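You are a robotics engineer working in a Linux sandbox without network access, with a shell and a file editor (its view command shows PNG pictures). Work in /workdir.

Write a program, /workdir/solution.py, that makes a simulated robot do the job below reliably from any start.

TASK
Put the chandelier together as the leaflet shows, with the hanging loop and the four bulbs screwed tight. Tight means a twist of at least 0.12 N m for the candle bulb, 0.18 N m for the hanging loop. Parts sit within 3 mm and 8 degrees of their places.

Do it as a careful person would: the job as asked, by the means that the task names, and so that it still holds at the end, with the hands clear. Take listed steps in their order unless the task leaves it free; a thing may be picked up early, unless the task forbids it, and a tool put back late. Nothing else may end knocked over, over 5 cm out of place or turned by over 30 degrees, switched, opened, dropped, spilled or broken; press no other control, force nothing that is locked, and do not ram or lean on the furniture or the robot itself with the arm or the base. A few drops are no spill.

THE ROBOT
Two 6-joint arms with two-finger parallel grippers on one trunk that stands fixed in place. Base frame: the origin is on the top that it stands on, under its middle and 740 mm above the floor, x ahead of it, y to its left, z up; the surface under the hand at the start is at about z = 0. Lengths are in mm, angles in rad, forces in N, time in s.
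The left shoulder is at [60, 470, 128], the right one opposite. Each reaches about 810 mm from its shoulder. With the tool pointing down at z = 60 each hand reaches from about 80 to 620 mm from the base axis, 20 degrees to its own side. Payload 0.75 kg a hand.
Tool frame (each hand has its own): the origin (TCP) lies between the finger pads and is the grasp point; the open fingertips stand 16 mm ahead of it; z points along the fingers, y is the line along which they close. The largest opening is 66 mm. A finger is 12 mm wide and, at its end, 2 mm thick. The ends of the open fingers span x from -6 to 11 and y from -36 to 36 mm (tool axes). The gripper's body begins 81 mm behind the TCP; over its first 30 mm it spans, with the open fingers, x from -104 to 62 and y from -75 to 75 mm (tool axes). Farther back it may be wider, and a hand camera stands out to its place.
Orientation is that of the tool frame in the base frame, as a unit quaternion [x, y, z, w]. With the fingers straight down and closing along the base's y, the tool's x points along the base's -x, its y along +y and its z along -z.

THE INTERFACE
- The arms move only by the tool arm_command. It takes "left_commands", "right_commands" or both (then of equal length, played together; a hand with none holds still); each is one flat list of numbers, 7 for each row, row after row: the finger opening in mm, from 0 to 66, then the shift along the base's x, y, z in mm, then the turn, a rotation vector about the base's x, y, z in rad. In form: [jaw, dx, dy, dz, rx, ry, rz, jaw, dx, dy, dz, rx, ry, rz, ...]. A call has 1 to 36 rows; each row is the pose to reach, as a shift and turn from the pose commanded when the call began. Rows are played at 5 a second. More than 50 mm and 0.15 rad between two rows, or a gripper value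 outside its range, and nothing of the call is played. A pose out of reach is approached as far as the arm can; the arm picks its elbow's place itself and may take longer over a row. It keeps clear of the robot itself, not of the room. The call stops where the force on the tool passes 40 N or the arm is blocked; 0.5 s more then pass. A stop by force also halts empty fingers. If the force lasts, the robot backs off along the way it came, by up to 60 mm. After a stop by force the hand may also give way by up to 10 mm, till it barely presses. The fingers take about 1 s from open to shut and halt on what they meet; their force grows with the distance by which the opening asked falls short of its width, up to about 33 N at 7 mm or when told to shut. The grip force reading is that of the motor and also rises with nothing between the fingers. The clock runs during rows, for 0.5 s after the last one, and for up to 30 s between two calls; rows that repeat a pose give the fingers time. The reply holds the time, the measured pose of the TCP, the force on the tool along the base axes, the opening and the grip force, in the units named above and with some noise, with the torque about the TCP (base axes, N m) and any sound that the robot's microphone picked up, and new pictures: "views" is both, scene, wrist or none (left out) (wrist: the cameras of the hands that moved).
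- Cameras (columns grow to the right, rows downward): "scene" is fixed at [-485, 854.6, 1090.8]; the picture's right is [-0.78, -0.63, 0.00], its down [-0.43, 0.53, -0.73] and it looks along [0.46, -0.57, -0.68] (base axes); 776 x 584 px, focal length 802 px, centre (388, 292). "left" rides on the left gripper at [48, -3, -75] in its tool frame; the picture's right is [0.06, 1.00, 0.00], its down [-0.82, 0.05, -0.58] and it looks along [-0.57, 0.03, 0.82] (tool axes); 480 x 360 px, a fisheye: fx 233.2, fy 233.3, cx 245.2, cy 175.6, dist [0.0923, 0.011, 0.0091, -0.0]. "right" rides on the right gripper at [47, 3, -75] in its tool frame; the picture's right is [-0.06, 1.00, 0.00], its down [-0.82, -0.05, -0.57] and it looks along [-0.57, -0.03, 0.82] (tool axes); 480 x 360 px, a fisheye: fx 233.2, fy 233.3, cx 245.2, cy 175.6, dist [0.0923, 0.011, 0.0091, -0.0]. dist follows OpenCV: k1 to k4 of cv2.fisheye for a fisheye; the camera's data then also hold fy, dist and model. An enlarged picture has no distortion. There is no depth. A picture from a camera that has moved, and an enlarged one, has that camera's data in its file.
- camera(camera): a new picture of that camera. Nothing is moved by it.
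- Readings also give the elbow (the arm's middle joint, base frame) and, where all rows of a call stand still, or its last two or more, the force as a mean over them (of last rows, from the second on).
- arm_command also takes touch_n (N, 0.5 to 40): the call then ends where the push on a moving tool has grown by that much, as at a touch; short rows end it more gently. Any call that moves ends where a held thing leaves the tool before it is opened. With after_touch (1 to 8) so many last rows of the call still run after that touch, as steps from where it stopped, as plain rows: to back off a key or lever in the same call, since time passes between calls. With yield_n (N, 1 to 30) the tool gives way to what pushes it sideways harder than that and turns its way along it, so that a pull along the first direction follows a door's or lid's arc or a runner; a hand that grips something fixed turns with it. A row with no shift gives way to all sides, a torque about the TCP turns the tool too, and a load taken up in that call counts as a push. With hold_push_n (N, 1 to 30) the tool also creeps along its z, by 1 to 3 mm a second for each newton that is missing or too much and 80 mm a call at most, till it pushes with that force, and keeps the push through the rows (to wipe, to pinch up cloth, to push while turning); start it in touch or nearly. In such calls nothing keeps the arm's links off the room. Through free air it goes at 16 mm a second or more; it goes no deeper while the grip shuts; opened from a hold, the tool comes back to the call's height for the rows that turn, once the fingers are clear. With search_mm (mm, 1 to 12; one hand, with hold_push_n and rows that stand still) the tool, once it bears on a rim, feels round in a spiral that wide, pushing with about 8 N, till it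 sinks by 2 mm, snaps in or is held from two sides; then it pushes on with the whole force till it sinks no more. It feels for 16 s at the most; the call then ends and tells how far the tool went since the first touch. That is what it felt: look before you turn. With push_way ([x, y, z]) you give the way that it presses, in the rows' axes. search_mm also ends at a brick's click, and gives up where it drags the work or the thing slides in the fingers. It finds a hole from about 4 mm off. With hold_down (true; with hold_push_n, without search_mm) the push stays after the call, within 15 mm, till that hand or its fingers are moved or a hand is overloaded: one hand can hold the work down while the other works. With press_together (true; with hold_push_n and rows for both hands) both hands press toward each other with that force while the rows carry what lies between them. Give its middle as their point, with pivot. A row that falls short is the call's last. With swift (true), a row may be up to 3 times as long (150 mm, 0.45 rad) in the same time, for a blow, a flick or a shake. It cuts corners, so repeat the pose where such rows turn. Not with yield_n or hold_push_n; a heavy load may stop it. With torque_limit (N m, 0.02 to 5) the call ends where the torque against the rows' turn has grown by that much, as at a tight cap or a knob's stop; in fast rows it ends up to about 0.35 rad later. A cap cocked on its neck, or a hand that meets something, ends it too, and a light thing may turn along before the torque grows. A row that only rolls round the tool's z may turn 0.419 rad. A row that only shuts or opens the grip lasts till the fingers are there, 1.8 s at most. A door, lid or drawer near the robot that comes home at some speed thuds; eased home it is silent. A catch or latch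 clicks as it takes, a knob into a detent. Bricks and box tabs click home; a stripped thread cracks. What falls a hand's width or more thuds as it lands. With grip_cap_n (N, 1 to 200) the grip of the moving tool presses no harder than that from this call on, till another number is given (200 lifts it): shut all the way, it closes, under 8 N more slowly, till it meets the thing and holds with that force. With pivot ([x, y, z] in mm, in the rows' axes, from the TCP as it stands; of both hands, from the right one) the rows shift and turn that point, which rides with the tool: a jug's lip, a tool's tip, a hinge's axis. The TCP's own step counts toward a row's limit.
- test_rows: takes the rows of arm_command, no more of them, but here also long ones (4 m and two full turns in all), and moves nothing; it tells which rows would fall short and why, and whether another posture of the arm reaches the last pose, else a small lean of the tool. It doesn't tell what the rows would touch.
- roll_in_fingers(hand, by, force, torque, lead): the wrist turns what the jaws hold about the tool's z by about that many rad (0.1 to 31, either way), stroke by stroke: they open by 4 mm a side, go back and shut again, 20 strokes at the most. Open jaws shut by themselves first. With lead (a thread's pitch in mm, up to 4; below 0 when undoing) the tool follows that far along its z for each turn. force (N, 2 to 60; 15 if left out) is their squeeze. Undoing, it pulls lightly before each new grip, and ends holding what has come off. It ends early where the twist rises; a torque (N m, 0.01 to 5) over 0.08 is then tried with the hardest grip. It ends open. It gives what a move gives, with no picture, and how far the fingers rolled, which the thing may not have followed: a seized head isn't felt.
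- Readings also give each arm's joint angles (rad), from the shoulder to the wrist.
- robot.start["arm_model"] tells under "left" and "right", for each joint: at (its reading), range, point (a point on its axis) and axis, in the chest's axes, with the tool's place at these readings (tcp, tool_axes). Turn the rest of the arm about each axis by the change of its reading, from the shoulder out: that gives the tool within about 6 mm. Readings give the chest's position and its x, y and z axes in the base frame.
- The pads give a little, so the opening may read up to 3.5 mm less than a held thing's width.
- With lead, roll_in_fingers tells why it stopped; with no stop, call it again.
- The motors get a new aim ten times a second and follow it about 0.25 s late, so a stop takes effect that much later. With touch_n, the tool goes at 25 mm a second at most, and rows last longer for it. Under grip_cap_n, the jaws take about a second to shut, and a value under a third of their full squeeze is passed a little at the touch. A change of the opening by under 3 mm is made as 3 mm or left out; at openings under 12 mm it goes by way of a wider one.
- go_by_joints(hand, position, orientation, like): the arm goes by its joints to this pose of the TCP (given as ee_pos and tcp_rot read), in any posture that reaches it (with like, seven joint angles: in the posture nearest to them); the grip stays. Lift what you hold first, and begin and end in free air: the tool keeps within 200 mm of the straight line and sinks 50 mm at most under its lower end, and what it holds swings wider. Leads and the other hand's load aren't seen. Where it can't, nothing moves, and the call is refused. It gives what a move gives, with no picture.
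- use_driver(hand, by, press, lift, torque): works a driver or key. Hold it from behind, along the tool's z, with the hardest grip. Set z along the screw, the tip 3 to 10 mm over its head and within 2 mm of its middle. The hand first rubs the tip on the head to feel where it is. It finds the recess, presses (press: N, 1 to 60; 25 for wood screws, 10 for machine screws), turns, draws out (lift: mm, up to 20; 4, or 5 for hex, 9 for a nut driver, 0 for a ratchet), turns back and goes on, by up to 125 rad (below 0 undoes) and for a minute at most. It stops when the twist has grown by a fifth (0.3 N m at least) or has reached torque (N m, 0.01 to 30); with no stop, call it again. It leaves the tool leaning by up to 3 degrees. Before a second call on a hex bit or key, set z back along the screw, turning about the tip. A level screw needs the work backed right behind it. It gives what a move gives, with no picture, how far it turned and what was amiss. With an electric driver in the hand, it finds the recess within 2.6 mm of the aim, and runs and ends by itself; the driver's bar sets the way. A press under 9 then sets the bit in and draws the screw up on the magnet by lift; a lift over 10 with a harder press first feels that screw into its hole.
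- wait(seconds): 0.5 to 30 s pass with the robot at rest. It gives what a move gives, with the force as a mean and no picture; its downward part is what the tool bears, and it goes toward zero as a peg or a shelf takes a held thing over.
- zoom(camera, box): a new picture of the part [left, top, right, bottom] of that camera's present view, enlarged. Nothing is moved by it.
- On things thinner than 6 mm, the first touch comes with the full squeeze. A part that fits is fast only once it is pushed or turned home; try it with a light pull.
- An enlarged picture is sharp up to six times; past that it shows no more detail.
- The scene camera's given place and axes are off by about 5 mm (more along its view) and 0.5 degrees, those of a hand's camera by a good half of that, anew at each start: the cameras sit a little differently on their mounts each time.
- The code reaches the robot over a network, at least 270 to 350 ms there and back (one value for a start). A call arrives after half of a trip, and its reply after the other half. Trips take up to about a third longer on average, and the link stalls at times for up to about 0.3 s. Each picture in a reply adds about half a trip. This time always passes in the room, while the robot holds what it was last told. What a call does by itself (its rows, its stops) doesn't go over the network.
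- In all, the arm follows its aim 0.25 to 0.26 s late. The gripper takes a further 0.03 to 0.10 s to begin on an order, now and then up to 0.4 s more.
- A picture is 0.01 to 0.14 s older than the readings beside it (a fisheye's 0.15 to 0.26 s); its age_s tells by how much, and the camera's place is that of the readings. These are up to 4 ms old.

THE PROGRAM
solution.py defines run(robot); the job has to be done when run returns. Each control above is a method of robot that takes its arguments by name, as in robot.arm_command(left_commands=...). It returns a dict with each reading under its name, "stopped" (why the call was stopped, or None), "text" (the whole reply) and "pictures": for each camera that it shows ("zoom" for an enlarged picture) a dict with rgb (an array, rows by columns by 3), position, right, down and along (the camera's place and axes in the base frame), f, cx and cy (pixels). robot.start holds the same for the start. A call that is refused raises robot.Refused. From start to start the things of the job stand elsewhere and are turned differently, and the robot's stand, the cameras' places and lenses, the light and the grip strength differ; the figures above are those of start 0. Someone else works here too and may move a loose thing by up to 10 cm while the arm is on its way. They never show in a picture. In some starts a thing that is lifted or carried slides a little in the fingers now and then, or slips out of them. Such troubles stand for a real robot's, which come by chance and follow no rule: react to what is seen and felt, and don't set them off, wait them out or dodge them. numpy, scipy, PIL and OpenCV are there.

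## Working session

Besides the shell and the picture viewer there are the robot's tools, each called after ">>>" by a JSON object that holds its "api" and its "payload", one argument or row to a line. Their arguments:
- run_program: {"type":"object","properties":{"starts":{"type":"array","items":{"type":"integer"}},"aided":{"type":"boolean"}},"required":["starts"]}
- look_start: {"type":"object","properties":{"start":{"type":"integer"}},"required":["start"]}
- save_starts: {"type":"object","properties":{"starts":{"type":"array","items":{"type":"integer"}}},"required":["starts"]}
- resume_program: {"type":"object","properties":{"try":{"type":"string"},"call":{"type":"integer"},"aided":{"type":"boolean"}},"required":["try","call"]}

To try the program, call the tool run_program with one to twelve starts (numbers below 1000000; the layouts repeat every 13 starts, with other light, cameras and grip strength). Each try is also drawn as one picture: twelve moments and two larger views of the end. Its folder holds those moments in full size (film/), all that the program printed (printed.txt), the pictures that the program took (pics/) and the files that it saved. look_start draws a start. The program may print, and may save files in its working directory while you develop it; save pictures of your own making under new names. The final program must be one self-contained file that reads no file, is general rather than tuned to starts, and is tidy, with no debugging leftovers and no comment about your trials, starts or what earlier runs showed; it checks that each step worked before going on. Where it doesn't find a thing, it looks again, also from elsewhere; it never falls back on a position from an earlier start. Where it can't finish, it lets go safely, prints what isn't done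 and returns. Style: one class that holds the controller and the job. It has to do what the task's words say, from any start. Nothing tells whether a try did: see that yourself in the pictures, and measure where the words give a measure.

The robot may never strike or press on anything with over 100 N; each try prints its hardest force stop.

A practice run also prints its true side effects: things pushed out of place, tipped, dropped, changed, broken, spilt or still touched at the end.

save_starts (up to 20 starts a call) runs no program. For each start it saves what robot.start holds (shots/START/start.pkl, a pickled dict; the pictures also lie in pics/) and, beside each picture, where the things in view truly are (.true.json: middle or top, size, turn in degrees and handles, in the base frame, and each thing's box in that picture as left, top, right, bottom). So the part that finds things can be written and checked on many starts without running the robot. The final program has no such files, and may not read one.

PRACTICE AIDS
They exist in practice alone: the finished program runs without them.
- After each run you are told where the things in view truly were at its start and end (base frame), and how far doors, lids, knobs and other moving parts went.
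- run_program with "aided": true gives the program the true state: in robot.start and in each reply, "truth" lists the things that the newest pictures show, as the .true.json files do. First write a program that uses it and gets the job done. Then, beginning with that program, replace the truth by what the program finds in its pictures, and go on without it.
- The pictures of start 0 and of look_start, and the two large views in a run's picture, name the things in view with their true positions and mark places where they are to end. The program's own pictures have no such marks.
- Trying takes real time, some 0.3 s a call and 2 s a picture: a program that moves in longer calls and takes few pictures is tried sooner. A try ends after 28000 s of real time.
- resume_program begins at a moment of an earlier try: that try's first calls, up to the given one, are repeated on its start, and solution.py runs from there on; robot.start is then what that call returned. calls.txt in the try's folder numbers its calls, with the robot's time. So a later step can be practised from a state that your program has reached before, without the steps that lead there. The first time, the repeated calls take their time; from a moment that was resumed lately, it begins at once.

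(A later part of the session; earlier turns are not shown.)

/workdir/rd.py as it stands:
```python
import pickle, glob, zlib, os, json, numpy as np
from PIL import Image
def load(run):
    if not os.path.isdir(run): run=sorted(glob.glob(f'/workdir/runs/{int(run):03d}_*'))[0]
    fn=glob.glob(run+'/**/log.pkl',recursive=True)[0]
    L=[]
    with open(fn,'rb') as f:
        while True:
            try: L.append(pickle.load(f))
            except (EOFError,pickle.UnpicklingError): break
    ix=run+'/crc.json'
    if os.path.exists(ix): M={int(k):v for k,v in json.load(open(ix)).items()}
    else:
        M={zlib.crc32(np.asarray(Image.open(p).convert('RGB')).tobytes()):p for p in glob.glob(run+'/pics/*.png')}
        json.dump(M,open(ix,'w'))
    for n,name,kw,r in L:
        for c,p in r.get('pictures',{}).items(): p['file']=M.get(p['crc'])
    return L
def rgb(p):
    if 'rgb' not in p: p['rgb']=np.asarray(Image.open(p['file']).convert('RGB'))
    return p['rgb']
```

```bash
cd /workdir && cat src/p6*.py src/p7*.py
```

```text
    # ------------------------------------------------------------ Moving

    def readings_for(self, arm, tool, near):
        """What the joints will read when the tool truly has this pose."""
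        errors = arm.errors[:6] + arm.errors[6:12]
        return solve(arm, pose(-arm.errors[12:]) @ tool, near + errors) - errors

    def stretch(self, arm, tool):
        """The way from the shoulder to the wrist when the tool has this pose."""
        wrist = apply(tool @ inverse(arm.home), arm.points[4])
        return wrist - arm.errors[12:] - arm.points[1]

    def posture(self, arm, tool):
        """The joint readings for a pose of the tool, or None if the arm cannot take it with ease."""
        stretch = self.stretch(arm, tool)
        if np.linalg.norm(stretch) > REACH or np.linalg.norm(stretch[:2]) < 90:
            return None
        before = self.stretch(arm, arm.home)
        swing = np.arctan2(stretch[1], stretch[0]) - np.arctan2(before[1], before[0])
        joints = np.array([arm.at[0] + swing * arm.axes[0, 2], 0, 1.5, 0, 1.4, 0])
        reached, jacobian, _ = forward(arm, joints)
        joints[5] = difference(tool, reached)[3:] @ jacobian[3:, 5]
        joints = self.readings_for(arm, tool, joints)
        joints[5] = (joints[5] + np.pi) % (2 * np.pi) - np.pi
        free = (joints > arm.limits[:, 0] + 0.15).all() and (joints < arm.limits[:, 1] - 0.15).all()
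        return joints if free and abs(joints[3]) < 1.3 and joints[4] > 0.35 else None

    def lag_terms(self, arm, joints):
        """How far each joint rests from its command is linear in the arm's 'lag': an offset of the
        commanded pose, a drift of each joint, and the sag of shoulder and elbow."""
        tool, jacobian, _ = forward(arm, joints)
        offset = np.linalg.solve(jacobian, block_diag(np.eye(3), tool[:3, :3]))
        return np.hstack([offset, np.eye(6), np.diag(jacobian[2] / 500)[:, 1:3]])

    def command_for(self, arm, joints):
        return joints + self.lag_terms(arm, joints) @ arm.lag

    def learn_lag(self, arm, command):
        terms, noise = self.lag_terms(arm, arm.joints), np.diag(SCATTER ** 2)
        arm.lag_spread[6:12, 6:12] += 0.5 * noise
        gain = arm.lag_spread @ terms.T @ np.linalg.inv(terms @ arm.lag_spread @ terms.T + noise)
        arm.lag = arm.lag + gain @ (command - self.command_for(arm, arm.joints))
        arm.lag_spread -= gain @ terms @ arm.lag_spread

    def rows(self, arm, aims):
        return {arm.name + "_commands": [float(v) for aim in aims for v in (arm.order, *difference(aim, arm.aim))]}

    def allowed(self, arm, tools):
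        """Whether the robot would take these poses one after the other without coming near itself."""
        joints = [self.posture(arm, tool) for tool in tools]
        if any(angles is None for angles in joints):
            return False
        aims = [forward(arm, self.command_for(arm, angles))[0] for angles in joints]
        return "short" not in self.robot.test_rows(**self.rows(arm, aims))["text"]

    def send(self, arm, aims, **options):
        """Plays a row for each commanded pose, and more where the step would be too long."""
        steps = [step for start, goal in zip([arm.aim, *aims], aims) for step in line(start, goal, 45, 0.14)]
        for first in range(0, len(steps), 36):
            reply = self.read(self.robot.arm_command(**self.rows(arm, steps[first:first + 36]), **options))
            arm.aim = steps[first:first + 36][-1]
            if "out of reach" in reply["text"]:
                reply["stopped"] = "out of reach"
            if reply["stopped"]:
                arm.aim = forward(arm, self.command_for(arm, arm.joints))[0]
                arm.lag_spread[:6, :6] += np.diag(np.square([3] * 3 + [0.01] * 3))
                break
        return reply

    def drive(self, arm, tools, learn=True, **options):
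        """Takes the tool through these poses. Each joint is commanded past its friction in the way
        it goes, and at the end to the middle of that slack, where it stays put."""
        start = joints = anchor = arm.joints
        way, aims = np.zeros(6), []
        for tool in tools:
            joints = self.readings_for(arm, tool, joints)
            moving = np.abs(joints - anchor) > 0.001
            way, anchor = np.where(moving, np.sign(joints - anchor), way), np.where(moving, joints, anchor)
            command = self.command_for(arm, joints)
            aims.append(command + way * arm.slack)
        reply = self.send(arm, [forward(arm, aim)[0] for aim in [*aims, aims[-1], aims[-1], command]], **options)
        short = joints - arm.joints
        if learn and not reply["stopped"] and np.abs(short).max() < 0.06:
            self.learn_lag(arm, command)
            if np.abs(joints - start).max() < 0.08:
                arm.slack = np.clip(arm.slack + 0.2 * way * short, 0.4 * SLACK, 2 * SLACK)
        return reply

    def slide(self, arm, goal, step=12):
        """Moves the tool along a straight line."""
        self.move(arm, line(self.where(arm), goal, step))

    def press(self, arm, goal, step, **options):
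        """Moves the tool along a straight line on which it may meet something."""
        return self.drive(arm, line(self.where(arm), goal, step), learn=False, **options)

    def settle(self, arm, goal, tolerance, tries=6):
        """Brings the tool to rest at a pose, to within the tolerance sideways."""
        for _ in range(tries):
            miss = difference(goal, self.where(arm))
            if np.hypot(*miss[:2]) < tolerance and abs(miss[2]) < 1.5 and np.linalg.norm(miss[3:]) < 0.02:
                break
            self.slide(arm, goal)

    def set_fingers(self, arm, opening, force=None, rows=6):
        arm.order = opening
        return self.send(arm, [arm.aim] * rows, **({"grip_cap_n": force} if force else {}))

    def obstacles(self, without=()):
        """Upright cylinders (x, y, radius, bottom, top) around all that stands on the table."""
        cylinders = list(self.fixtures)
        for body in self.known():
            if not any(body is other or body.parent is other for other in without):
                whole = self.where(body)
                for piece in PIECES[body.kind]:
                    rims = apply(whole @ piece.place, piece.rims)
                    middle = rims.mean(0)
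                    radius = np.linalg.norm((rims - middle)[:, :2], axis=1).max()
                    cylinders.append((*middle[:2], radius, -50, rims[:, 2].max()))
                if body is self.frame:
                    cylinders += [(*apply(whole, share * post[:3, 3])[:2], 10, -50, SHOULDER)
                                  for post in POSTS for share in (0.4, 0.6, 0.8)]
        return np.array(cylinders)

    def balls(self, tool, opening, load=None):
        """Balls (x, y, z, radius) that fill a hand at this pose, and its load."""
        fingers = FINGER_BALLS + [0, opening / 2, 0, 0]
        balls = np.vstack([fingers, fingers * [1, -1, 1, 1], HAND_BALLS])
        if load is not None:
            rims = np.vstack([apply(load.pose @ piece.place, piece.rims) for piece in PIECES[load.kind]])
            balls = np.vstack([balls, np.column_stack([rims, np.zeros(len(rims))])])
        return np.column_stack([apply(tool, balls[:, :3]), balls[:, 3]])

    def limbs(self, arm):
        """Cylinders around an arm's hand and forearm."""
        points = forward(arm, arm.joints)[2]
        forearm = np.column_stack([np.linspace(points[2], points[4], 6), np.full(6, 35)])
        x, y, z, radius = np.vstack([self.balls(self.where(arm), arm.opening, arm.load), forearm]).T
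        return np.column_stack([x, y, radius, z - radius, z + radius])

    def room(self, points, cylinders):
        """How far each point is from the nearest cylinder, or from the leaflet."""
        aside = np.linalg.norm(points[:, None, :2] - cylinders[:, :2], axis=-1) - cylinders[:, 2]
        over = np.maximum(points[:, 2:] - cylinders[:, 4], cylinders[:, 3] - points[:, 2:])
        room = (np.hypot(np.maximum(aside, 0), np.maximum(over, 0)) + np.minimum(np.maximum(aside, over), 0)).min(1)
        if self.leaflet is None:
            return room
        along, aside, off = apply(inverse(self.leaflet @ pose(axes=turn([0, -LEAFLET.slope, 0]))), points).T
        beyond = np.maximum([-along, along - LEAFLET.length, np.abs(aside) - LEAFLET.width / 2, off], 0)
        return np.minimum(room, np.linalg.norm(beyond, axis=0))

    def gaps(self, tool, opening, cylinders, load=None):
        """How far each ball of the hand, and of its load, is from the nearest obstacle."""
        balls = self.balls(tool, opening, load)
        return self.room(balls[:, :3], cylinders) - balls[:, 3]

    def route(self, arm, goal, joints, height):
        """Poses that rise to a height, as far as the arm reaches, cross over and sink to the goal."""
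        start = self.where(arm)
        span = np.linalg.norm((goal - start)[:2, 3])
        count = int(max(span / 24, np.abs(joints - arm.joints).max() / 0.085)) + 3
        shares = (1 - np.cos(np.linspace(0, np.pi, count + 1))) / 2
        level = []
        for share in shares:
            between = arm.joints + share * (joints - arm.joints) + arm.errors[:6] + arm.errors[6:12]
            tool = pose(start[:3, 3] + share * (goal - start)[:3, 3], forward(arm, between)[0][:3, :3])
            stretch = self.stretch(arm, tool)
            room = np.sqrt(max((REACH + 10) ** 2 - stretch[:2] @ stretch[:2], 0)) - stretch[2]
            level.append(raised(tool, np.clip(height - tool[2, 3], 0, max(room, 0))))
        return line(start, level[0], 20)[:-1], level, line(level[-1], goal, 16)

    def travel(self, arm, goal, first=True, lowest=90):
        """Goes to a pose by the lowest route that keeps well clear of everything. If this arm
        comes first, the other one makes way for it."""
        joints, other, routes = self.posture(arm, goal), self.other(arm), []
        if joints is None:
            raise Setback(f"the {arm.name} arm cannot reach {goal[:3, 3].round()}")
        first = first and other.order > 0
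        cylinders = self.obstacles([arm]) if first else np.vstack([self.obstacles([arm, other]), self.limbs(other)])
        for height in range(lowest, 340, 30):
            up, across, down = self.route(arm, goal, joints, height)
            gap = min(self.gaps(tool, arm.opening, cylinders, arm.load).min() for tool in across)
            routes.append((min(round(gap), 35), -height, up + across + down))
            if gap >= 35:
                break
        route = max(routes, key=lambda entry: entry[:2])[2]
        balls, limbs = np.vstack([self.balls(tool, OPEN) for tool in route]), self.limbs(other)
        apart = np.linalg.norm(balls[:, None, :2] - limbs[:, :2], axis=-1) - limbs[:, 2] - balls[:, 3:]
        if first and apart.min() < 30:
            self.park(other)
        self.move(arm, route)

    def move(self, arm, tools, **options):
        """Drives through free air, where nothing should stop the arm."""
        reply = self.drive(arm, tools, **options)
        if reply["stopped"]:
            raise Setback(f"the {arm.name} arm was stopped: {reply['stopped']}")

    def park(self, arm, lowest=90):
        self.travel(arm, pose((260, np.sign(arm.points[1, 1]) * 430, 240), hand_axes(0, 0)), False, lowest)

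    def azimuth(self, arm, point):
        return np.arctan2(*(point - arm.points[1])[1::-1])

    def view_pose(self, arm, target, distance, swing=0.0, lean=0.0):
        """A pose of the tool from which its camera sees the target just beyond the fingertips."""
        axes, eye = hand_axes(self.azimuth(arm, target) + swing, lean), arm.mount[:3, 3]
        return pose(target - axes @ (eye + distance * unit(40 * UP - eye)), axes)

    # ------------------------------------------------------------ Finding things

    def views(self, arm, entries):
        """Takes the hand to each of these views (target, distance, swing, lean) that it can reach."""
        for target, distance, swing, lean in entries:
            tool = self.view_pose(arm, target, distance, swing * np.sign(arm.points[1, 1]), lean)
            if self.posture(arm, tool) is not None and self.gaps(tool, OPEN, self.obstacles([arm])).min() > 20:
                self.travel(arm, tool, lowest=90 if self.leaflet is not None else 180)
                yield tool

    def find_frame_from(self, arm):
        """Finds the frame, wherever it stands, and sees it from three sides. This also measures
        the errors of the arm. Gives the pictures that showed it."""
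        pictures = []
        for distance, swing, lean in FRAME_VIEWS:
            middle = np.array([190.0, 0, 0]) if self.frame.pose is None else self.frame.pose[:3, 3]
            for _ in self.views(arm, [(middle + 60 * UP, distance, swing, lean)]):
                picture = self.take_picture(arm)
                score, place = find_frame(picture)
                if score > 0.22:
                    if self.frame.pose is None:
                        self.assume(self.frame, None, place, [40, 40, 0.3, 0.002, 0.002, 0.2])
                    quarters = round(difference(self.frame.pose, place)[5] / (np.pi / 2))
                    self.match(picture, (self.frame, place @ pose(axes=turn(quarters * np.pi / 2 * UP))))
                    pictures += [picture] * bool(self.frame.seen > 0.5)
            if len(pictures) == 3:
                break
        if len(pictures) < 2:
            raise Setback(f"the {arm.name} camera does not find the frame")
        return pictures

    def scan(self, arm, turned_by=0.0):
        """Pictures of an arm's half of the table."""
        side = np.sign(arm.points[1, 1])
        entries = [(np.array([x, side * y, 10.0]), 330, swing + turned_by, lean) for x, y, swing, lean in TABLE_VIEWS]
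        return [self.look(arm) for _ in self.views(arm, entries)]

    def survey(self):
        """Finds the frame, the leaflet and the parts."""
        pictures = []
        for arm in self.arms:
            self.park(arm, 290)
        for arm in self.arms:
            pictures += self.find_frame_from(arm) + self.scan(arm)
            self.park(arm, 180)
        for picture in pictures:
            arm = picture.arm
            tool = pose(arm.errors[12:]) @ forward(arm, picture.joints + arm.errors[:6])[0]
            picture.pose, picture.mount = tool @ arm.camera.pose, arm.camera.pose
        score, place = find_leaflet(pictures)
        self.leaflet = place if score > 0.3 else None
        self.spot(pictures)
        self.search(pictures=pictures)
        self.fixtures += [(*part.pose[:2, 3], 34, -50, 20) for part in self.loose("bulb")]

    def loose(self, kind=None):
        """The parts that are known to be on the table."""
        return [part for part in self.parts if part.pose is not None and part.parent is None and kind in (None, part.kind)]

    def missing(self):
        return [part for part in self.parts if part.pose is None]

    def spot(self, pictures):
        """Gives the missing parts the free places where the pictures show such a part best."""
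        for part in self.missing():
            piece, stance = PIECES[part.kind][0], pose(IN_RACK * UP * (part.kind == "bulb"))
            middle = apply(stance, piece.middle)
            for picture in pictures:
                if part.kind not in picture.maps:
                    picture.maps[part.kind] = on_table(picture, presence(picture, piece, stance), middle[2])
            scores = fused([picture.maps[part.kind] for picture in pictures])
            places, scores = TABLE[scores > 0.23], scores[scores > 0.23]
            free = self.room(places + middle, self.obstacles()) > GRIPS[part.kind].width / 2 - 5
            if free.any():
                place = pose(places[free][scores[free].argmax()]) @ stance
                if part.kind == "loop":
                    place = max((place @ pose(axes=turn(heading * UP)) for heading in HEADINGS[:18]),
                                key=lambda turned_place: self.ring_fit(pictures, turned_place))
                self.assume(part, None, place, [4, 4, 0.2, 0.002, 0.002, 0.15 * (part.kind == "loop")])

    def ring_fit(self, pictures, place):
        """How well the pictures show the loop's ring when the loop has this pose."""
        ring, total = PIECES["loop"][1], 0
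        for picture in pictures:
            if np.isfinite(picture.maps["loop"][tuple(((place[:2, 3] - TABLE[0, 0, :2]) // CELL).astype(int))]):
                total += measure(picture, piece_edges(picture, ring, place @ ring.place, spacing=1.5), 3).share ** 2
        return total

    def search(self, near=None, pictures=()):
        """Looks for the missing parts, first around a place and then all over the table."""
        pictures = list(pictures)
        arms = self.arms if near is None else sorted(self.arms, key=lambda arm: np.linalg.norm(arm.points[1] - near))
        if near is not None:
            entries = [(near * [1, 1, 0], 300, swing, lean) for swing, lean in ((-0.9, -0.2), (0, -0.1), (0.9, -0.2))]
            pictures += [self.look(arms[0]) for _ in self.views(arms[0], entries)]
            self.spot(pictures)
        for turned_by in (0.5, -0.5):
            for arm in arms:
                if self.missing():
                    pictures += self.scan(arm, turned_by)
                    self.spot(pictures)
```

```bash
cd /workdir && cat src/p8*.py devrun.py devx.py solution.py sub.py pr.sh calls.py ov.py
```

```text
    # ------------------------------------------------------------ Planning

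    def grip_pose(self, kind, position, heading, lean):
        """The tool's pose when it grips a part of this kind that stands at this position."""
        axes, grip = hand_axes(heading, lean), GRIPS[kind]
        return pose(position + grip.height * UP - axes @ grip.point, axes)

    def crowding(self, arm, tool, opening, cylinders):
        """How poor a pose is, by its nearness to things and to the limits of the arm."""
        stretch = self.stretch(arm, tool)
        swing = abs(np.angle(-complex(*tool[:2, 0]) / complex(*stretch[:2])))
        if np.linalg.norm(stretch) > REACH - 2 or swing > 2.75:
            return np.inf
        gaps = self.gaps(tool, opening, cylinders)
        return (np.inf if gaps.min() < 0 else np.exp(-gaps / 7).sum() + 0.02 * swing ** 2
                + np.exp((np.linalg.norm(stretch) - REACH) / 15) + np.exp((150 - np.linalg.norm(stretch[:2])) / 25))

    def stances(self, arm, kind, position, lean, rise, opening, cylinders, headings=HEADINGS, slant=False):
        """The ways to grip a part at this position and 'rise' higher up, as (cost, heading), best first."""
        found = []
        for heading in headings:
            tool = self.grip_pose(kind, position, heading, lean)
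            cost = self.crowding(arm, drawn_back(tool, rise) if slant else raised(tool, rise), opening, cylinders)
            found.append((cost + self.crowding(arm, tool, opening, cylinders) if cost < np.inf else cost, heading))
        return sorted(entry for entry in found if entry[0] < np.inf)

    def grips(self, arm, part, lean):
        """The ways to pick a part up. The fingers have to pass on either side of the loop's ring."""
        place, headings, grip = self.where(part), HEADINGS, GRIPS[part.kind]
        if part.kind == "loop":
            headings = np.arctan2(place[1, 0], place[0, 0]) + np.linspace(-0.6, 0.6, 9) + np.c_[[0, np.pi]]
        return self.stances(arm, part.kind, place[:3, 3], lean, self.hover(part.kind), min(grip.width + 16, OPEN),
                            self.obstacles([part]), np.ravel(headings), lean < 0)

    def approach(self, plan, height):
        """The tool's pose at this height above its grip on the part. A hand that leans backward,
        to keep off the arm's own foot, comes in along its fingers."""
        tool = self.grip_pose(plan.part.kind, self.where(plan.part)[:3, 3], plan.heading, plan.lean)
        return drawn_back(tool, height) if plan.lean < 0 else raised(tool, height)

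    def hover(self, kind):
        """How far above its grip the hand waits for a look at a part."""
        return max(apply(piece.place, piece.rims)[:, 2].max() for piece in PIECES[kind]) - GRIPS[kind].height + 30

    def deliveries(self, arm, kind, seat, lean):
        """The ways to bring a part down onto a seat."""
        position = apply(self.where(seat.parent), seat.position)
        cylinders = self.obstacles()
        cylinders = cylinders[np.linalg.norm(cylinders[:, :2] - position[:2], axis=1) > 8]
        return self.stances(arm, kind, position + GRIPS[kind].drop * UP, lean,
                            seat.entry - seat.position[2] + 14 - GRIPS[kind].drop, min(GRIPS[kind].width + 8, OPEN), cylinders)

    def plan(self, parts, seat, leans=LEANS):
        """The best way to take one of these parts to a seat, or None."""
        plans = []
        for arm in self.arms:
            for lean in leans:
                for delivery, _ in self.deliveries(arm, parts[0].kind, seat, lean)[:1]:
                    plans += [Record(cost=cost + delivery + (1.5 if lean > 0 else 4) * lean ** 2, arm=arm, part=part,
                                     lean=lean, heading=heading)
                              for part in parts for cost, heading in self.grips(arm, part, lean)[:5]]
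        for plan in sorted(plans, key=lambda entry: entry.cost)[:40]:
            inward = pose(-3 * unit((self.where(plan.part)[:3, 3] - plan.arm.points[1]) * [1, 1, 0]))
            heights = np.linspace(self.hover(plan.part.kind), -3, 8)
            if self.allowed(plan.arm, [inward @ self.approach(plan, height) for height in heights]):
                return plan
        return None

    def free_spots(self, part):
        """Seats on the bare table, the roomiest and nearest first."""
        spots = np.mgrid[20:400:20, -400:401:20, 0:1].reshape(3, -1).T.astype(float)
        cylinders = self.obstacles([part])
        room = (np.linalg.norm(spots[:, None, :2] - cylinders[:, :2], axis=-1) - cylinders[:, 2]).min(1)
        feet = np.min([np.linalg.norm((spots - arm.points[1])[:, :2], axis=1) for arm in self.arms], axis=0)
        room = np.min([room, self.leaflet_gaps(spots), feet - 150], axis=0)
        order = np.argsort(0.03 * np.linalg.norm(spots - self.where(part)[:3, 3], axis=1) - np.minimum(room, 70))
        return [Record(parent=None, position=spots[k], entry=15.0) for k in order if room[k] > 40]

    # ------------------------------------------------------------ Handling

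    def pick(self, plan):
        arm, part, grip = plan.arm, plan.part, GRIPS[plan.part.kind]
        rise = self.hover(part.kind)
        arm.order = OPEN
        self.travel(arm, self.approach(plan, rise))
        self.doubt(part, [3, 3, 0, 0, 0, 0])
        self.look(arm, self.where(part)[:3, 3] + grip.height * UP, 90)
        arm.order = min(grip.width + 16, OPEN)
        self.settle(arm, self.approach(plan, rise - 12), 2)
        self.slide(arm, self.approach(plan, 6), 8)
        self.settle(arm, self.approach(plan, 0), 1.2)
        self.show(arm, self.approach(plan, 0), "at grip")
        self.set_fingers(arm, 0, grip.force, 8)
        self.take_hold(arm, part)
        tool = raised(self.where(arm), 4)
        self.drive(arm, [tool, *line(tool, drawn_back(tool, rise - 12) if plan.lean < 0 else raised(tool, 20), 6)])
        self.show(arm, None, "lifted")

    def take_hold(self, arm, part):
        """The fingers have centred the part between them."""
        held = inverse(self.where(arm)) @ self.where(part)
        axis, centre = held[:3, 2], apply(held, GRIPS[part.kind].height * UP)
        axes = turn(np.cross(axis, unit(axis * [1, 0, 1]))) @ held[:3, :3]
        held = pose(centre * [1, 0, 1] - GRIPS[part.kind].height * axes[:, 2], axes)
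        self.assume(part, arm, held, [1.5, 0.3, 1.5, 0.01, 0.04, 0.03 * (part.kind == "loop")])
        arm.load = part

    def carry_pose(self, arm, position, heading):
        """The tool's pose that holds its load upright at this position."""
        axis = arm.load.pose[:3, 2]
        axes = hand_axes(heading, np.arctan2(-axis[0], -axis[2]))
        axes = turn(np.cross(axes @ axis, UP)) @ axes
        return pose(position - axes @ arm.load.pose[:3, 3], axes)

    def let_go(self, arm, parent, deviations):
        part, place = arm.load, self.where(arm.load)
        self.set_fingers(arm, min(GRIPS[part.kind].width + 8, OPEN))
        self.assume(part, parent, inverse(self.where(parent)) @ place, deviations)
        arm.load = None

    def steady_frame(self, arm):
        """Grips a post, clear of where the other hand turns above the rod."""
        options, cylinders = [], self.obstacles()
        for post in POSTS:
            foot = (self.frame.pose @ post)[:3, 3]
            others = cylinders[np.linalg.norm(cylinders[:, :2] - foot[:2], axis=1) > 8]
            for lean in (0.4, -0.2, -0.4):
                for cost, heading in self.stances(arm, "post", foot, lean, 50, 44, others):
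                    balls = apply(inverse(self.frame.pose) @ self.grip_pose("post", foot, heading, lean), HAND_BALLS[:, :3])
                    gaps = np.hypot(np.maximum(np.hypot(*balls.T[:2]) - 110, 0), np.maximum(235 - balls[:, 2], 0))
                    options.append((cost + np.exp((25 + HAND_BALLS[:, 3] - gaps) / 10).sum(), post, heading, lean))
        if not options:
            raise Setback("no post of the frame can be held")
        _, post, heading, lean = min(options, key=lambda entry: entry[0])
        print("steady", _, post[:2, 3], heading, lean)

        def goal(height):
            return raised(self.grip_pose("post", (self.frame.pose @ post)[:3, 3], heading, lean), height)

        arm.order = 44
        self.travel(arm, goal(55))
        self.look(arm, goal(0)[:3, 3], 110)
        self.settle(arm, goal(45), 2)
        self.slide(arm, goal(0), 8)
        self.settle(arm, goal(0), 1.0)
        self.set_fingers(arm, 0, GRIPS["post"].force, 8)
"""dev wrapper: logs calls, saves overlays and state"""
import sys,time,pickle,os; sys.path.insert(0,'/workdir')
from core import *
import viz
exec(open('/workdir/devlog.py').read())
np.set_printoptions(suppress=True,linewidth=170,precision=2)
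class Dev(Assembler):
    def __init__(s,robot):
        s.np=0; s.log=_Log(robot); s.verbose=True; super().__init__(s.log); os.makedirs('ov',exist_ok=True)
    def read(s,r):
        s.last=r
        if r.get('stopped'): print('  STOPPED',r['stopped'])
        return super().read(r)
    def match(s,P,*a,**k):
        fits=super().match(P,*a,**k); s.np+=1; s.fits=fits
        viz.Image.fromarray(viz.overlay(P,fits)).save(f'ov/{s.np:03d}.png')
        pickle.dump(dict(call=s.log.n-1,pose=P.pose,tool=s.where(P.arm),bodies=[(b.kind,s.where(b),b.seen) for b in s.known()]),open(f'ov/{s.np:03d}.pkl','wb'))
        if s.verbose: print(f'  pic {s.np} call {s.log.n-1}',P.arm.name[0],' '.join(f'{b.kind}:{b.seen:.2f}' for b in s.known() if b.in_view>0),'fing',[round(float(f.share),2) for f in fits if f.body is P.arm])
        return fits
    def cal(s):
        for a in s.arms:
            sd=np.sqrt(np.diag(s.spread)); print(a.name,'dq',np.degrees(a.errors[:6]),'sd',np.degrees(sd[a.slot][:6]),'shift',a.errors[12:],'mount',difference(a.camera.pose,a.mount)[:3],'lag',a.lag[:3],a.lag[3:]*1000,'slack',a.slack*1000)
        f=s.frame.pose
        if f is not None: print('frame',f[:3,3],np.degrees(turn_vector(f[:3,:3])))
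    quiet=False
    def show(s,a,goal=None,tag=''):
        if s.quiet: return
        t=s.where(a); r=s.last; d=difference(t,goal) if goal is not None else np.zeros(6)
        print(tag,a.name[0],'tcp',t[:3,3].round(1),'err',d[:3].round(1),np.degrees(d[3:]).round(1),'F',r[a.name+'_contact_force'],'M',r[a.name+'_moment'],'w',a.opening,r[a.name+'_grasp_force'],'t',r['clock'],'call',s.log.n-1)
    def truth_err(s):
        T=s.log.start.get('truth') or []
        T=T['things'] if isinstance(T,dict) else T
        for b in s.parts:
            if b.pose is None: print(b.kind,None,end='; '); continue
            p=s.where(b)[:3,3]; e=min((p[:2]-np.array(t['centre'][:2]) for t in T),key=np.linalg.norm,default=0)
            print(b.kind,p[:2].round(),np.round(e,1),end='; ')
        print()
from devrun import *
from devrun import _Log
NM={'drip dish':'dish','candle collar':'collar','candle sleeve':'sleeve','center vase':'vase','neck bead':'bead','candle bulb':'bulb'}
class X(Dev):
    def park(A,a):
        side=np.sign(a.points[1,1]); A.travel(a,pose((280,side*450,240),hand_axes(0,0)))
    def setup(A):
        A.verbose=False
        for a in A.arms:
            side=np.sign(a.points[1,1]); A.drive(a,sum(A.route(a,g:=pose((230,side*330,260),hand_axes(-side*.7,0)),A.posture(a,g),290),[]))
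        for a in A.arms:
            side=np.sign(a.points[1,1]); c=np.array([190,0,60.])
            for dist,sw,lean in[(400,0,.3),(330,.8*side,0.25),(300,-.7*side,0.1)]:
                if A.frame.pose is not None: c=A.frame.pose[:3,3]+60*UP
                g=A.view_pose(a,c,dist,sw,lean)
                if A.posture(a,g) is None: continue
                A.travel(a,g); A.look_at_frame(a)
            A.park(a)
        T=A.log.start['truth']; T=T['things'] if isinstance(T,dict) else T; seen=set()
        for t in T+[dict(name='candle bulb',centre=[270.,-166.-66*k,50]) for k in range(4)]:
            key=(t['name'],t['centre'][0],t['centre'][1])
            if key in seen or t['name'] not in NM: continue
            seen.add(key); b=[b for b in A.parts if b.kind==NM[t['name']] and b.pose is None][0]
            A.assume(b,None,pose((*t['centre'][:2],6.*(b.kind=='bulb'))),[4,4,.2,.002,.002,.002])
        if abs(A.get('vase')[0].pose[0,3]-64)<1: A.assume(A.get('loop')[0],None,pose((100.8,-352,0),turn(np.radians(-72.7)*UP)),[4,4,.2,.002,.002,.05])
        A.verbose=True; A.cal()
    def get(A,k): return [b for b in A.parts if b.kind==k]
    def held(A,a,tag=''):
        if A.quiet: return
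        b=a.load; print(tag,'held',apply(b.pose,GRIPS[b.kind].height*UP),'axis',b.pose[:3,2],'sd',np.sqrt(np.diag(A.spread))[b.slot]*[1,1,1,57,57,57],'seen',round(b.seen,2))
    def seat(A,xy,z,top): return Record(parent=A.frame,position=np.r_[xy,z],entry=top)
    def bring(A,a,S,hd=None):
        part=a.load; top=S.entry
        P=lambda z: apply(A.where(S.parent),np.r_[S.position[:2],z])
        ax=part.pose[:3,2]
        if hd is None: cost,hd=A.deliveries(a,part.kind,S,np.arctan2(-ax[0],-ax[2]))[0]; print('place',round(cost,2),np.degrees(hd))
        G=lambda z: A.carry_pose(a,P(z),hd)
        A.travel(a,G(top+14)); A.show(a,G(top+14),'hover')
        A.doubt(part,[1,.1,1,.005,.03,0]); A.doubt(A.frame,[.5,.5,0,0,0,.003]); A.look(a,P(top+15),70); A.held(a)
        A.settle(a,G(top+4),.8); A.show(a,G(top+4),'above'); A.look(a,P(top+10),60); A.held(a)
        A.settle(a,G(top+4),.8); A.show(a,G(top+4),'above')
        return G
    def lower(A,a,G,S):
        z1=S.position[2]+GRIPS[a.load.kind].drop
        for z in [max(S.entry-12,z1),z1+8,z1]:
            A.slide(a,G(z),3 if z>S.entry-13 else 6,learn=z<S.entry-13); A.show(a,G(z),f'down {z:.0f}')
    def finish(A,a,S):
        part=a.load; A.let_go(a,S.parent,[1,1,2,.02,.02,.05*(part.kind=='loop')]); yaw=np.arctan2(part.pose[1,0],part.pose[0,0]); part.pose=pose(S.position,turn(yaw*UP))
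        A.slide(a,raised(A.where(a),max(S.entry-S.position[2],A.hover(part.kind)-20)+20),10); A.look(a,A.where(part)[:3,3]+20*UP,90); print('placed',part.pose[:3,3]-S.position,part.pose[:3,2],round(part.seen,2),'frame',A.frame.pose[:3,3],np.degrees(turn_vector(A.frame.pose[:3,:3])))
    def free(A,k): return [b for b in A.get(k) if b.parent is None]
    def doplan(A,parts,S,leans=LEANS):
        t=time.time(); p=A.plan(parts,S,leans)
        print('plan',parts[0].kind,p and (p.arm.name,A.where(p.part)[:2,3].round(),p.lean,round(np.degrees(p.heading)),round(p.cost,2)),round(time.time()-t,1),'s'); return p
    def move(A,parts,S):
        p=A.doplan(parts,S)
        if p is None: return False
        for o in A.arms:
            if o is not p.arm and abs(A.where(o)[1,3])<400: A.park(o)
        A.pick(p); G=A.bring(p.arm,S); A.lower(p.arm,G,S); A.finish(p.arm,S); return True
    def roll(A,a,angle,dz=0,step=.13,**opt):
        t=A.where(a); n=int(abs(angle)/step)+1
        r=A.drive(a,[raised(t@pose(axes=turn(angle*(k+1)/n*UP)),dz*min(1,(k+1)/3)) for k in range(n)],**opt)
        for l in r['text'].split('\n'):
            if 'sound' in l.lower() or 'heard' in l.lower(): print('   ',l)
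        return r
    def fr(A): return A.frame.pose[:2,3].round(1),round(np.degrees(turn_vector(A.frame.pose[:3,:3])[2]),1)
    def save(A,name):
        pickle.dump({k:v for k,v in A.__dict__.items() if k not in('robot','log','fits','last')},open(f'/workdir/tmp/{name}.pkl','wb')); print('STATE',name,'at call',A.log.n-1)
def restore(robot,name,cls=X):
    A=cls.__new__(cls); A.__dict__.update(pickle.load(open(f'/workdir/tmp/{name}.pkl','rb'))); A.log=A.robot=_Log(robot); A.last=robot.start; os.makedirs('ov',exist_ok=True); return A
import sys; sys.path.insert(0,'/workdir')
from devx import *
def run(robot):
    A=restore(robot,'bulbin'); L,R=A.arms; a=R; A.verbose=False; A.quiet=True
    b=[b for b in A.get('bulb') if b.parent is A.frame][0]; xy=POSTS[2][:2,3]; F0=A.frame.pose.copy()
    def G(z,h,F=None): return A.grip_pose('bulb',apply(A.frame.pose if F is None else F,np.r_[xy,z]),h,0)
    def tb():
        r=A.robot.camera(camera='right'); return [(t['centre'],t['yaw'],t['tilt'],t['foot_top_z']) for t in r['truth'] if t['name']=='candle bulb' and t['centre'][2]>60]
    h0=A.azimuth(R,G(0,0)[:3,3])+1.2; z=106; tot=0; h=h0-1.5
    for stroke in range(10):
        A.set_fingers(a,46,rows=4); A.drive(a,[G(z,k) for k in np.linspace(h,h0,24)[1:]]); A.doubt(A.frame,[1,1,0,0,0,.015]); A.doubt(b,[.2,.2,1,.02,.02,0]); A.look(a,G(z-20,0)[:3,3],100); A.settle(a,G(z,h0),1)
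        print('stroke',stroke,tb(),'est',b.pose[2,3].round(1),b.pose[:2,2].round(3),A.fr(),'q6',a.joints[5].round(2))
        A.set_fingers(a,0,25,8); out=[]; stop=False; h=h0
        for k in range(1,13):
            h-=np.pi/12; z-=2.54/24
            r=A.drive(a,line(A.where(a),G(z-1,h,F0),5,.14),learn=False,torque_limit=1.2); tot+=np.pi/12
            out.append(r['right_moment'][2])
            if r['stopped'] or r['right_moment'][2]>.8: stop=True; break
        print('   ',out,round(A.where(a)[2,3],1),r['right_gripper_width'],[l for l in r['text'].split('\n') if 'ound' in l])
        if stop or np.sum(np.array(out)>.3)>5: break
    A.set_fingers(a,46,rows=4); print(tb(),np.degrees(tot))
def sub(f,a,b):
    f=f if '/' in f or f.endswith('.py') else __import__('glob').glob(f'/workdir/src/{f}_*')[0]
    s=open(f).read(); assert s.count(a)==1,(f,s.count(a),a); open(f,'w').write(s.replace(a,b))
def between(f,a,b,new):
    f=f if '/' in f or f.endswith('.py') else __import__('glob').glob(f'/workdir/src/{f}_*')[0]
    s=open(f).read(); i=s.index(a); j=s.index(b,i+1) if b else len(s); open(f,'w').write(s[:i]+new+s[j:])
#!/bin/bash
# pr.sh from-pattern nlines [run]
d=$(ls -d /workdir/runs/${3:-}* | tail -1); sed -n "/$1/,\$p" $d/printed.txt | cut -c1-200 | head -$2
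import sys,rd,numpy as np
np.set_printoptions(suppress=True,linewidth=200,precision=2)
L=rd.load(sys.argv[1]); a,b=int(sys.argv[2]),int(sys.argv[3]); txt=len(sys.argv)>4
for n,name,kw,r in L:
    if a<=n<=b and name!='note':
        h=[k[:-9] for k in kw if k.endswith('_commands')] or [kw.get('hand') or kw.get('camera')]; h=h[0]
        rows=np.reshape(kw.get(f'{h}_commands',np.zeros(7)),(-1,7))
        if f'{h}_ee_pos' in r: print(n,name[:6],h[0],len(rows),rows[-1],'->',r[h+'_ee_pos'],np.array(r[h+'_joint angles'])[[0,1,3,4,5,6]],r[h+'_contact_force'],r['stopped'] or '')
        else: print(n,name,kw)
        if txt: print(r['text'])
import sys,glob; sys.path.insert(0,'/workdir')
import viz,numpy as np,cv2
from PIL import Image
r=sys.argv[1]; d=sorted(glob.glob(f'/workdir/runs/{r}*'))[0] if r!='last' else sorted(glob.glob('/workdir/runs/*'))[-1]
cols=int(sys.argv[2]); k=float(sys.argv[3]); ims=[]
for n in sys.argv[4:]:
    f=f'{d}/ov/{int(n):03d}.png' if n.isdigit() else glob.glob(f'{d}/{n}*')[0]
    im=cv2.resize(np.array(Image.open(f).convert('RGB')),None,fx=k,fy=k,interpolation=cv2.INTER_AREA if k<1 else cv2.INTER_CUBIC); cv2.putText(im,n[-14:],(3,14),0,.5,(255,255,0),1,cv2.LINE_AA); ims.append(im)
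viz.sheet(ims,cols,'/workdir/tmp/a.png')
```

```bash
cd /workdir && cat tmp/ev2.py replay.py; ls runs | tail -40; ls old tmp
```

```text
import sys; sys.path.insert(0,'/workdir')
from replay import *
import core
ims=[]
for s in map(int,sys.argv[1:]):
    A,g=replay(f'/workdir/runs/024_start{s}'); pictures=[]; cnt={'left':0,'right':0}; t=time.time(); sc=[]
    for n,name,a,r in g:
        cnt[a.name]+=1
        if cnt[a.name]<=3:
            P=A.take_picture(a); score,place=find_frame(P); sc.append(round(float(score),2))
            if A.frame.pose is None: A.assume(A.frame,None,place,[40,40,.3,.002,.002,.2])
            A.match(P,(A.frame,place)); sc.append(round(float(A.frame.seen),1)); pictures.append(P)
        elif name=='camera': pictures.append(A.look(a))
    for P in pictures:
        arm=P.arm; tool=pose(arm.errors[12:])@forward(arm,P.joints+arm.errors[:6])[0]; P.pose,P.mount=tool@arm.camera.pose,arm.camera.pose
    t1=time.time(); score,A.leaflet=find_leaflet(pictures); t2=time.time(); A.spot(pictures); off=A.frame.pose[:2,3]-[185,30]
    print(s,sc,'leaflet',round(float(score),2),A.leaflet[:2,3],round(np.degrees(turn_vector(A.leaflet[:3,:3])[2])),'t',round(t1-t,1),round(t2-t1,1),round(time.time()-t2,1))
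    print('   ',[(b.kind[:2],None if b.pose is None else round(float(min(np.linalg.norm(b.pose[:2,3]-off-t[1:]) for t in A.T if t[0]==b.kind)))) for b in A.parts if b.kind!='loop'])
    lp=[b for b in A.parts if b.kind=='loop'][0]; print('    loop',None if lp.pose is None else (lp.pose[:2,3],round(np.degrees(np.arctan2(lp.pose[1,0],lp.pose[0,0])))))
    pickle.dump({k:v for k,v in A.__dict__.items() if k!='robot'},open(f'/workdir/tmp/st{s}.pkl','wb'))
    if lp.pose is not None:
        P=min((P for P in pictures if P.arm.name=='right'),key=lambda P:np.linalg.norm(project(P,lp.pose[:3,3])-[240,100])); u=project(P,lp.pose[:3,3]+25*UP).astype(int)
        im=viz.overlay(P,[piece_edges(P,pc,lp.pose@pc.place,spacing=1) for pc in PIECES['loop']],4); im=np.pad(im,((120,120),(120,120),(0,0))); ims.append(im[u[1]*4:u[1]*4+240,u[0]*4:u[0]*4+240])
viz.sheet(ims,6,f'/workdir/tmp/l{sys.argv[1]}.png')
"""offline replay of logged calls"""
import sys,pickle,time,os; sys.path.insert(0,'/workdir')
from core import *
import rd,viz
np.set_printoptions(suppress=True,linewidth=170,precision=2)
NM={'drip dish':'dish','candle collar':'collar','candle sleeve':'sleeve','center vase':'vase','neck bead':'bead','candle bulb':'bulb'}
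class Fake:
    def __init__(s,L):
        s.start=L[0][3]
        for p in s.start['pictures'].values(): p['rgb']=np.zeros((360,480,3),np.uint8)
    def camera(s,**k): return s.r
    zoom=camera
def truth(L):
    out={('bulb',270.,-166.-66*k) for k in range(4)}
    for n,name,kw,r in L:
        for t in r.get('truth') or []: out.add((NM[t['name']],*t['centre'][:2]))
    return sorted(out)
def replay(d,cls=Assembler):
    L=rd.load(d); F=Fake(L); A=cls(F); A.T=truth(L)
    def gen():
        for n,name,kw,r in L[1:]:
            if name in('camera','zoom'):
                for p in r['pictures'].values(): rd.rgb(p)
                F.r=r; yield n,name,[a for a in A.arms if a.name==kw['camera']][0],r
            elif 'left_ee_pos' in r: A.read(r)
    return A,gen()
002_start9
003_start5
004_start9
005_start12
005_start5
008_start9
009_start3
009_start9
010_start9
011_start9
012_start9
013_start9
014_start9
015_start9
016_start9
017_start9
018_start9
019_start9
020_start9
021_start9
022_start9
023_start5
023_start9
024_start0
024_start1
024_start10
024_start11
024_start12
024_start18
024_start2
024_start3
024_start4
024_start6
024_start7
024_start8
025_start9
026_start9
old:
shapes.py
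vision.py

tmp:
a.png
b.png
ba.py
ba2.py
ba4.pkl
ba_scene.py
bulbheld.pkl
bulbin.pkl
c.png
c1.py
c2.py
c3.py
col.pkl
col.py
crop.py
d.png
det.py
ev.py
ev2.py
exp_loop.py
fb.py
fing.pkl
fing.py
fing2.py
fitdims.py
floop.py
fr.py
kfit.py
l0.png
l7.png
lf.py
loop10.pkl
loop7.pkl
loopheld.pkl
m0.pkl
m1.pkl
m1.py
m10.pkl
m11.pkl
m12.pkl
m18.pkl
m2.pkl
m3.pkl
m4.pkl
m6.pkl
m7.pkl
m8.pkl
mast.py
mkpics.py
o1
o2
off0.py
off1.py
sag.py
sag2.py
sc0.png
sc12.png
sc4.png
sc8.png
sheet1.py
src_bak1
st0.pkl
st1.pkl
st10.pkl
st11.pkl
st12.pkl
st18.pkl
st2.pkl
st3.pkl
st4.pkl
st6.pkl
st7.pkl
st8.pkl
sv0.pkl
sv1.pkl
sv10.pkl
sv11.pkl
sv12.pkl
sv18.pkl
sv2.pkl
sv3.pkl
sv4.pkl
sv6.pkl
sv7.pkl
sv8.pkl
```

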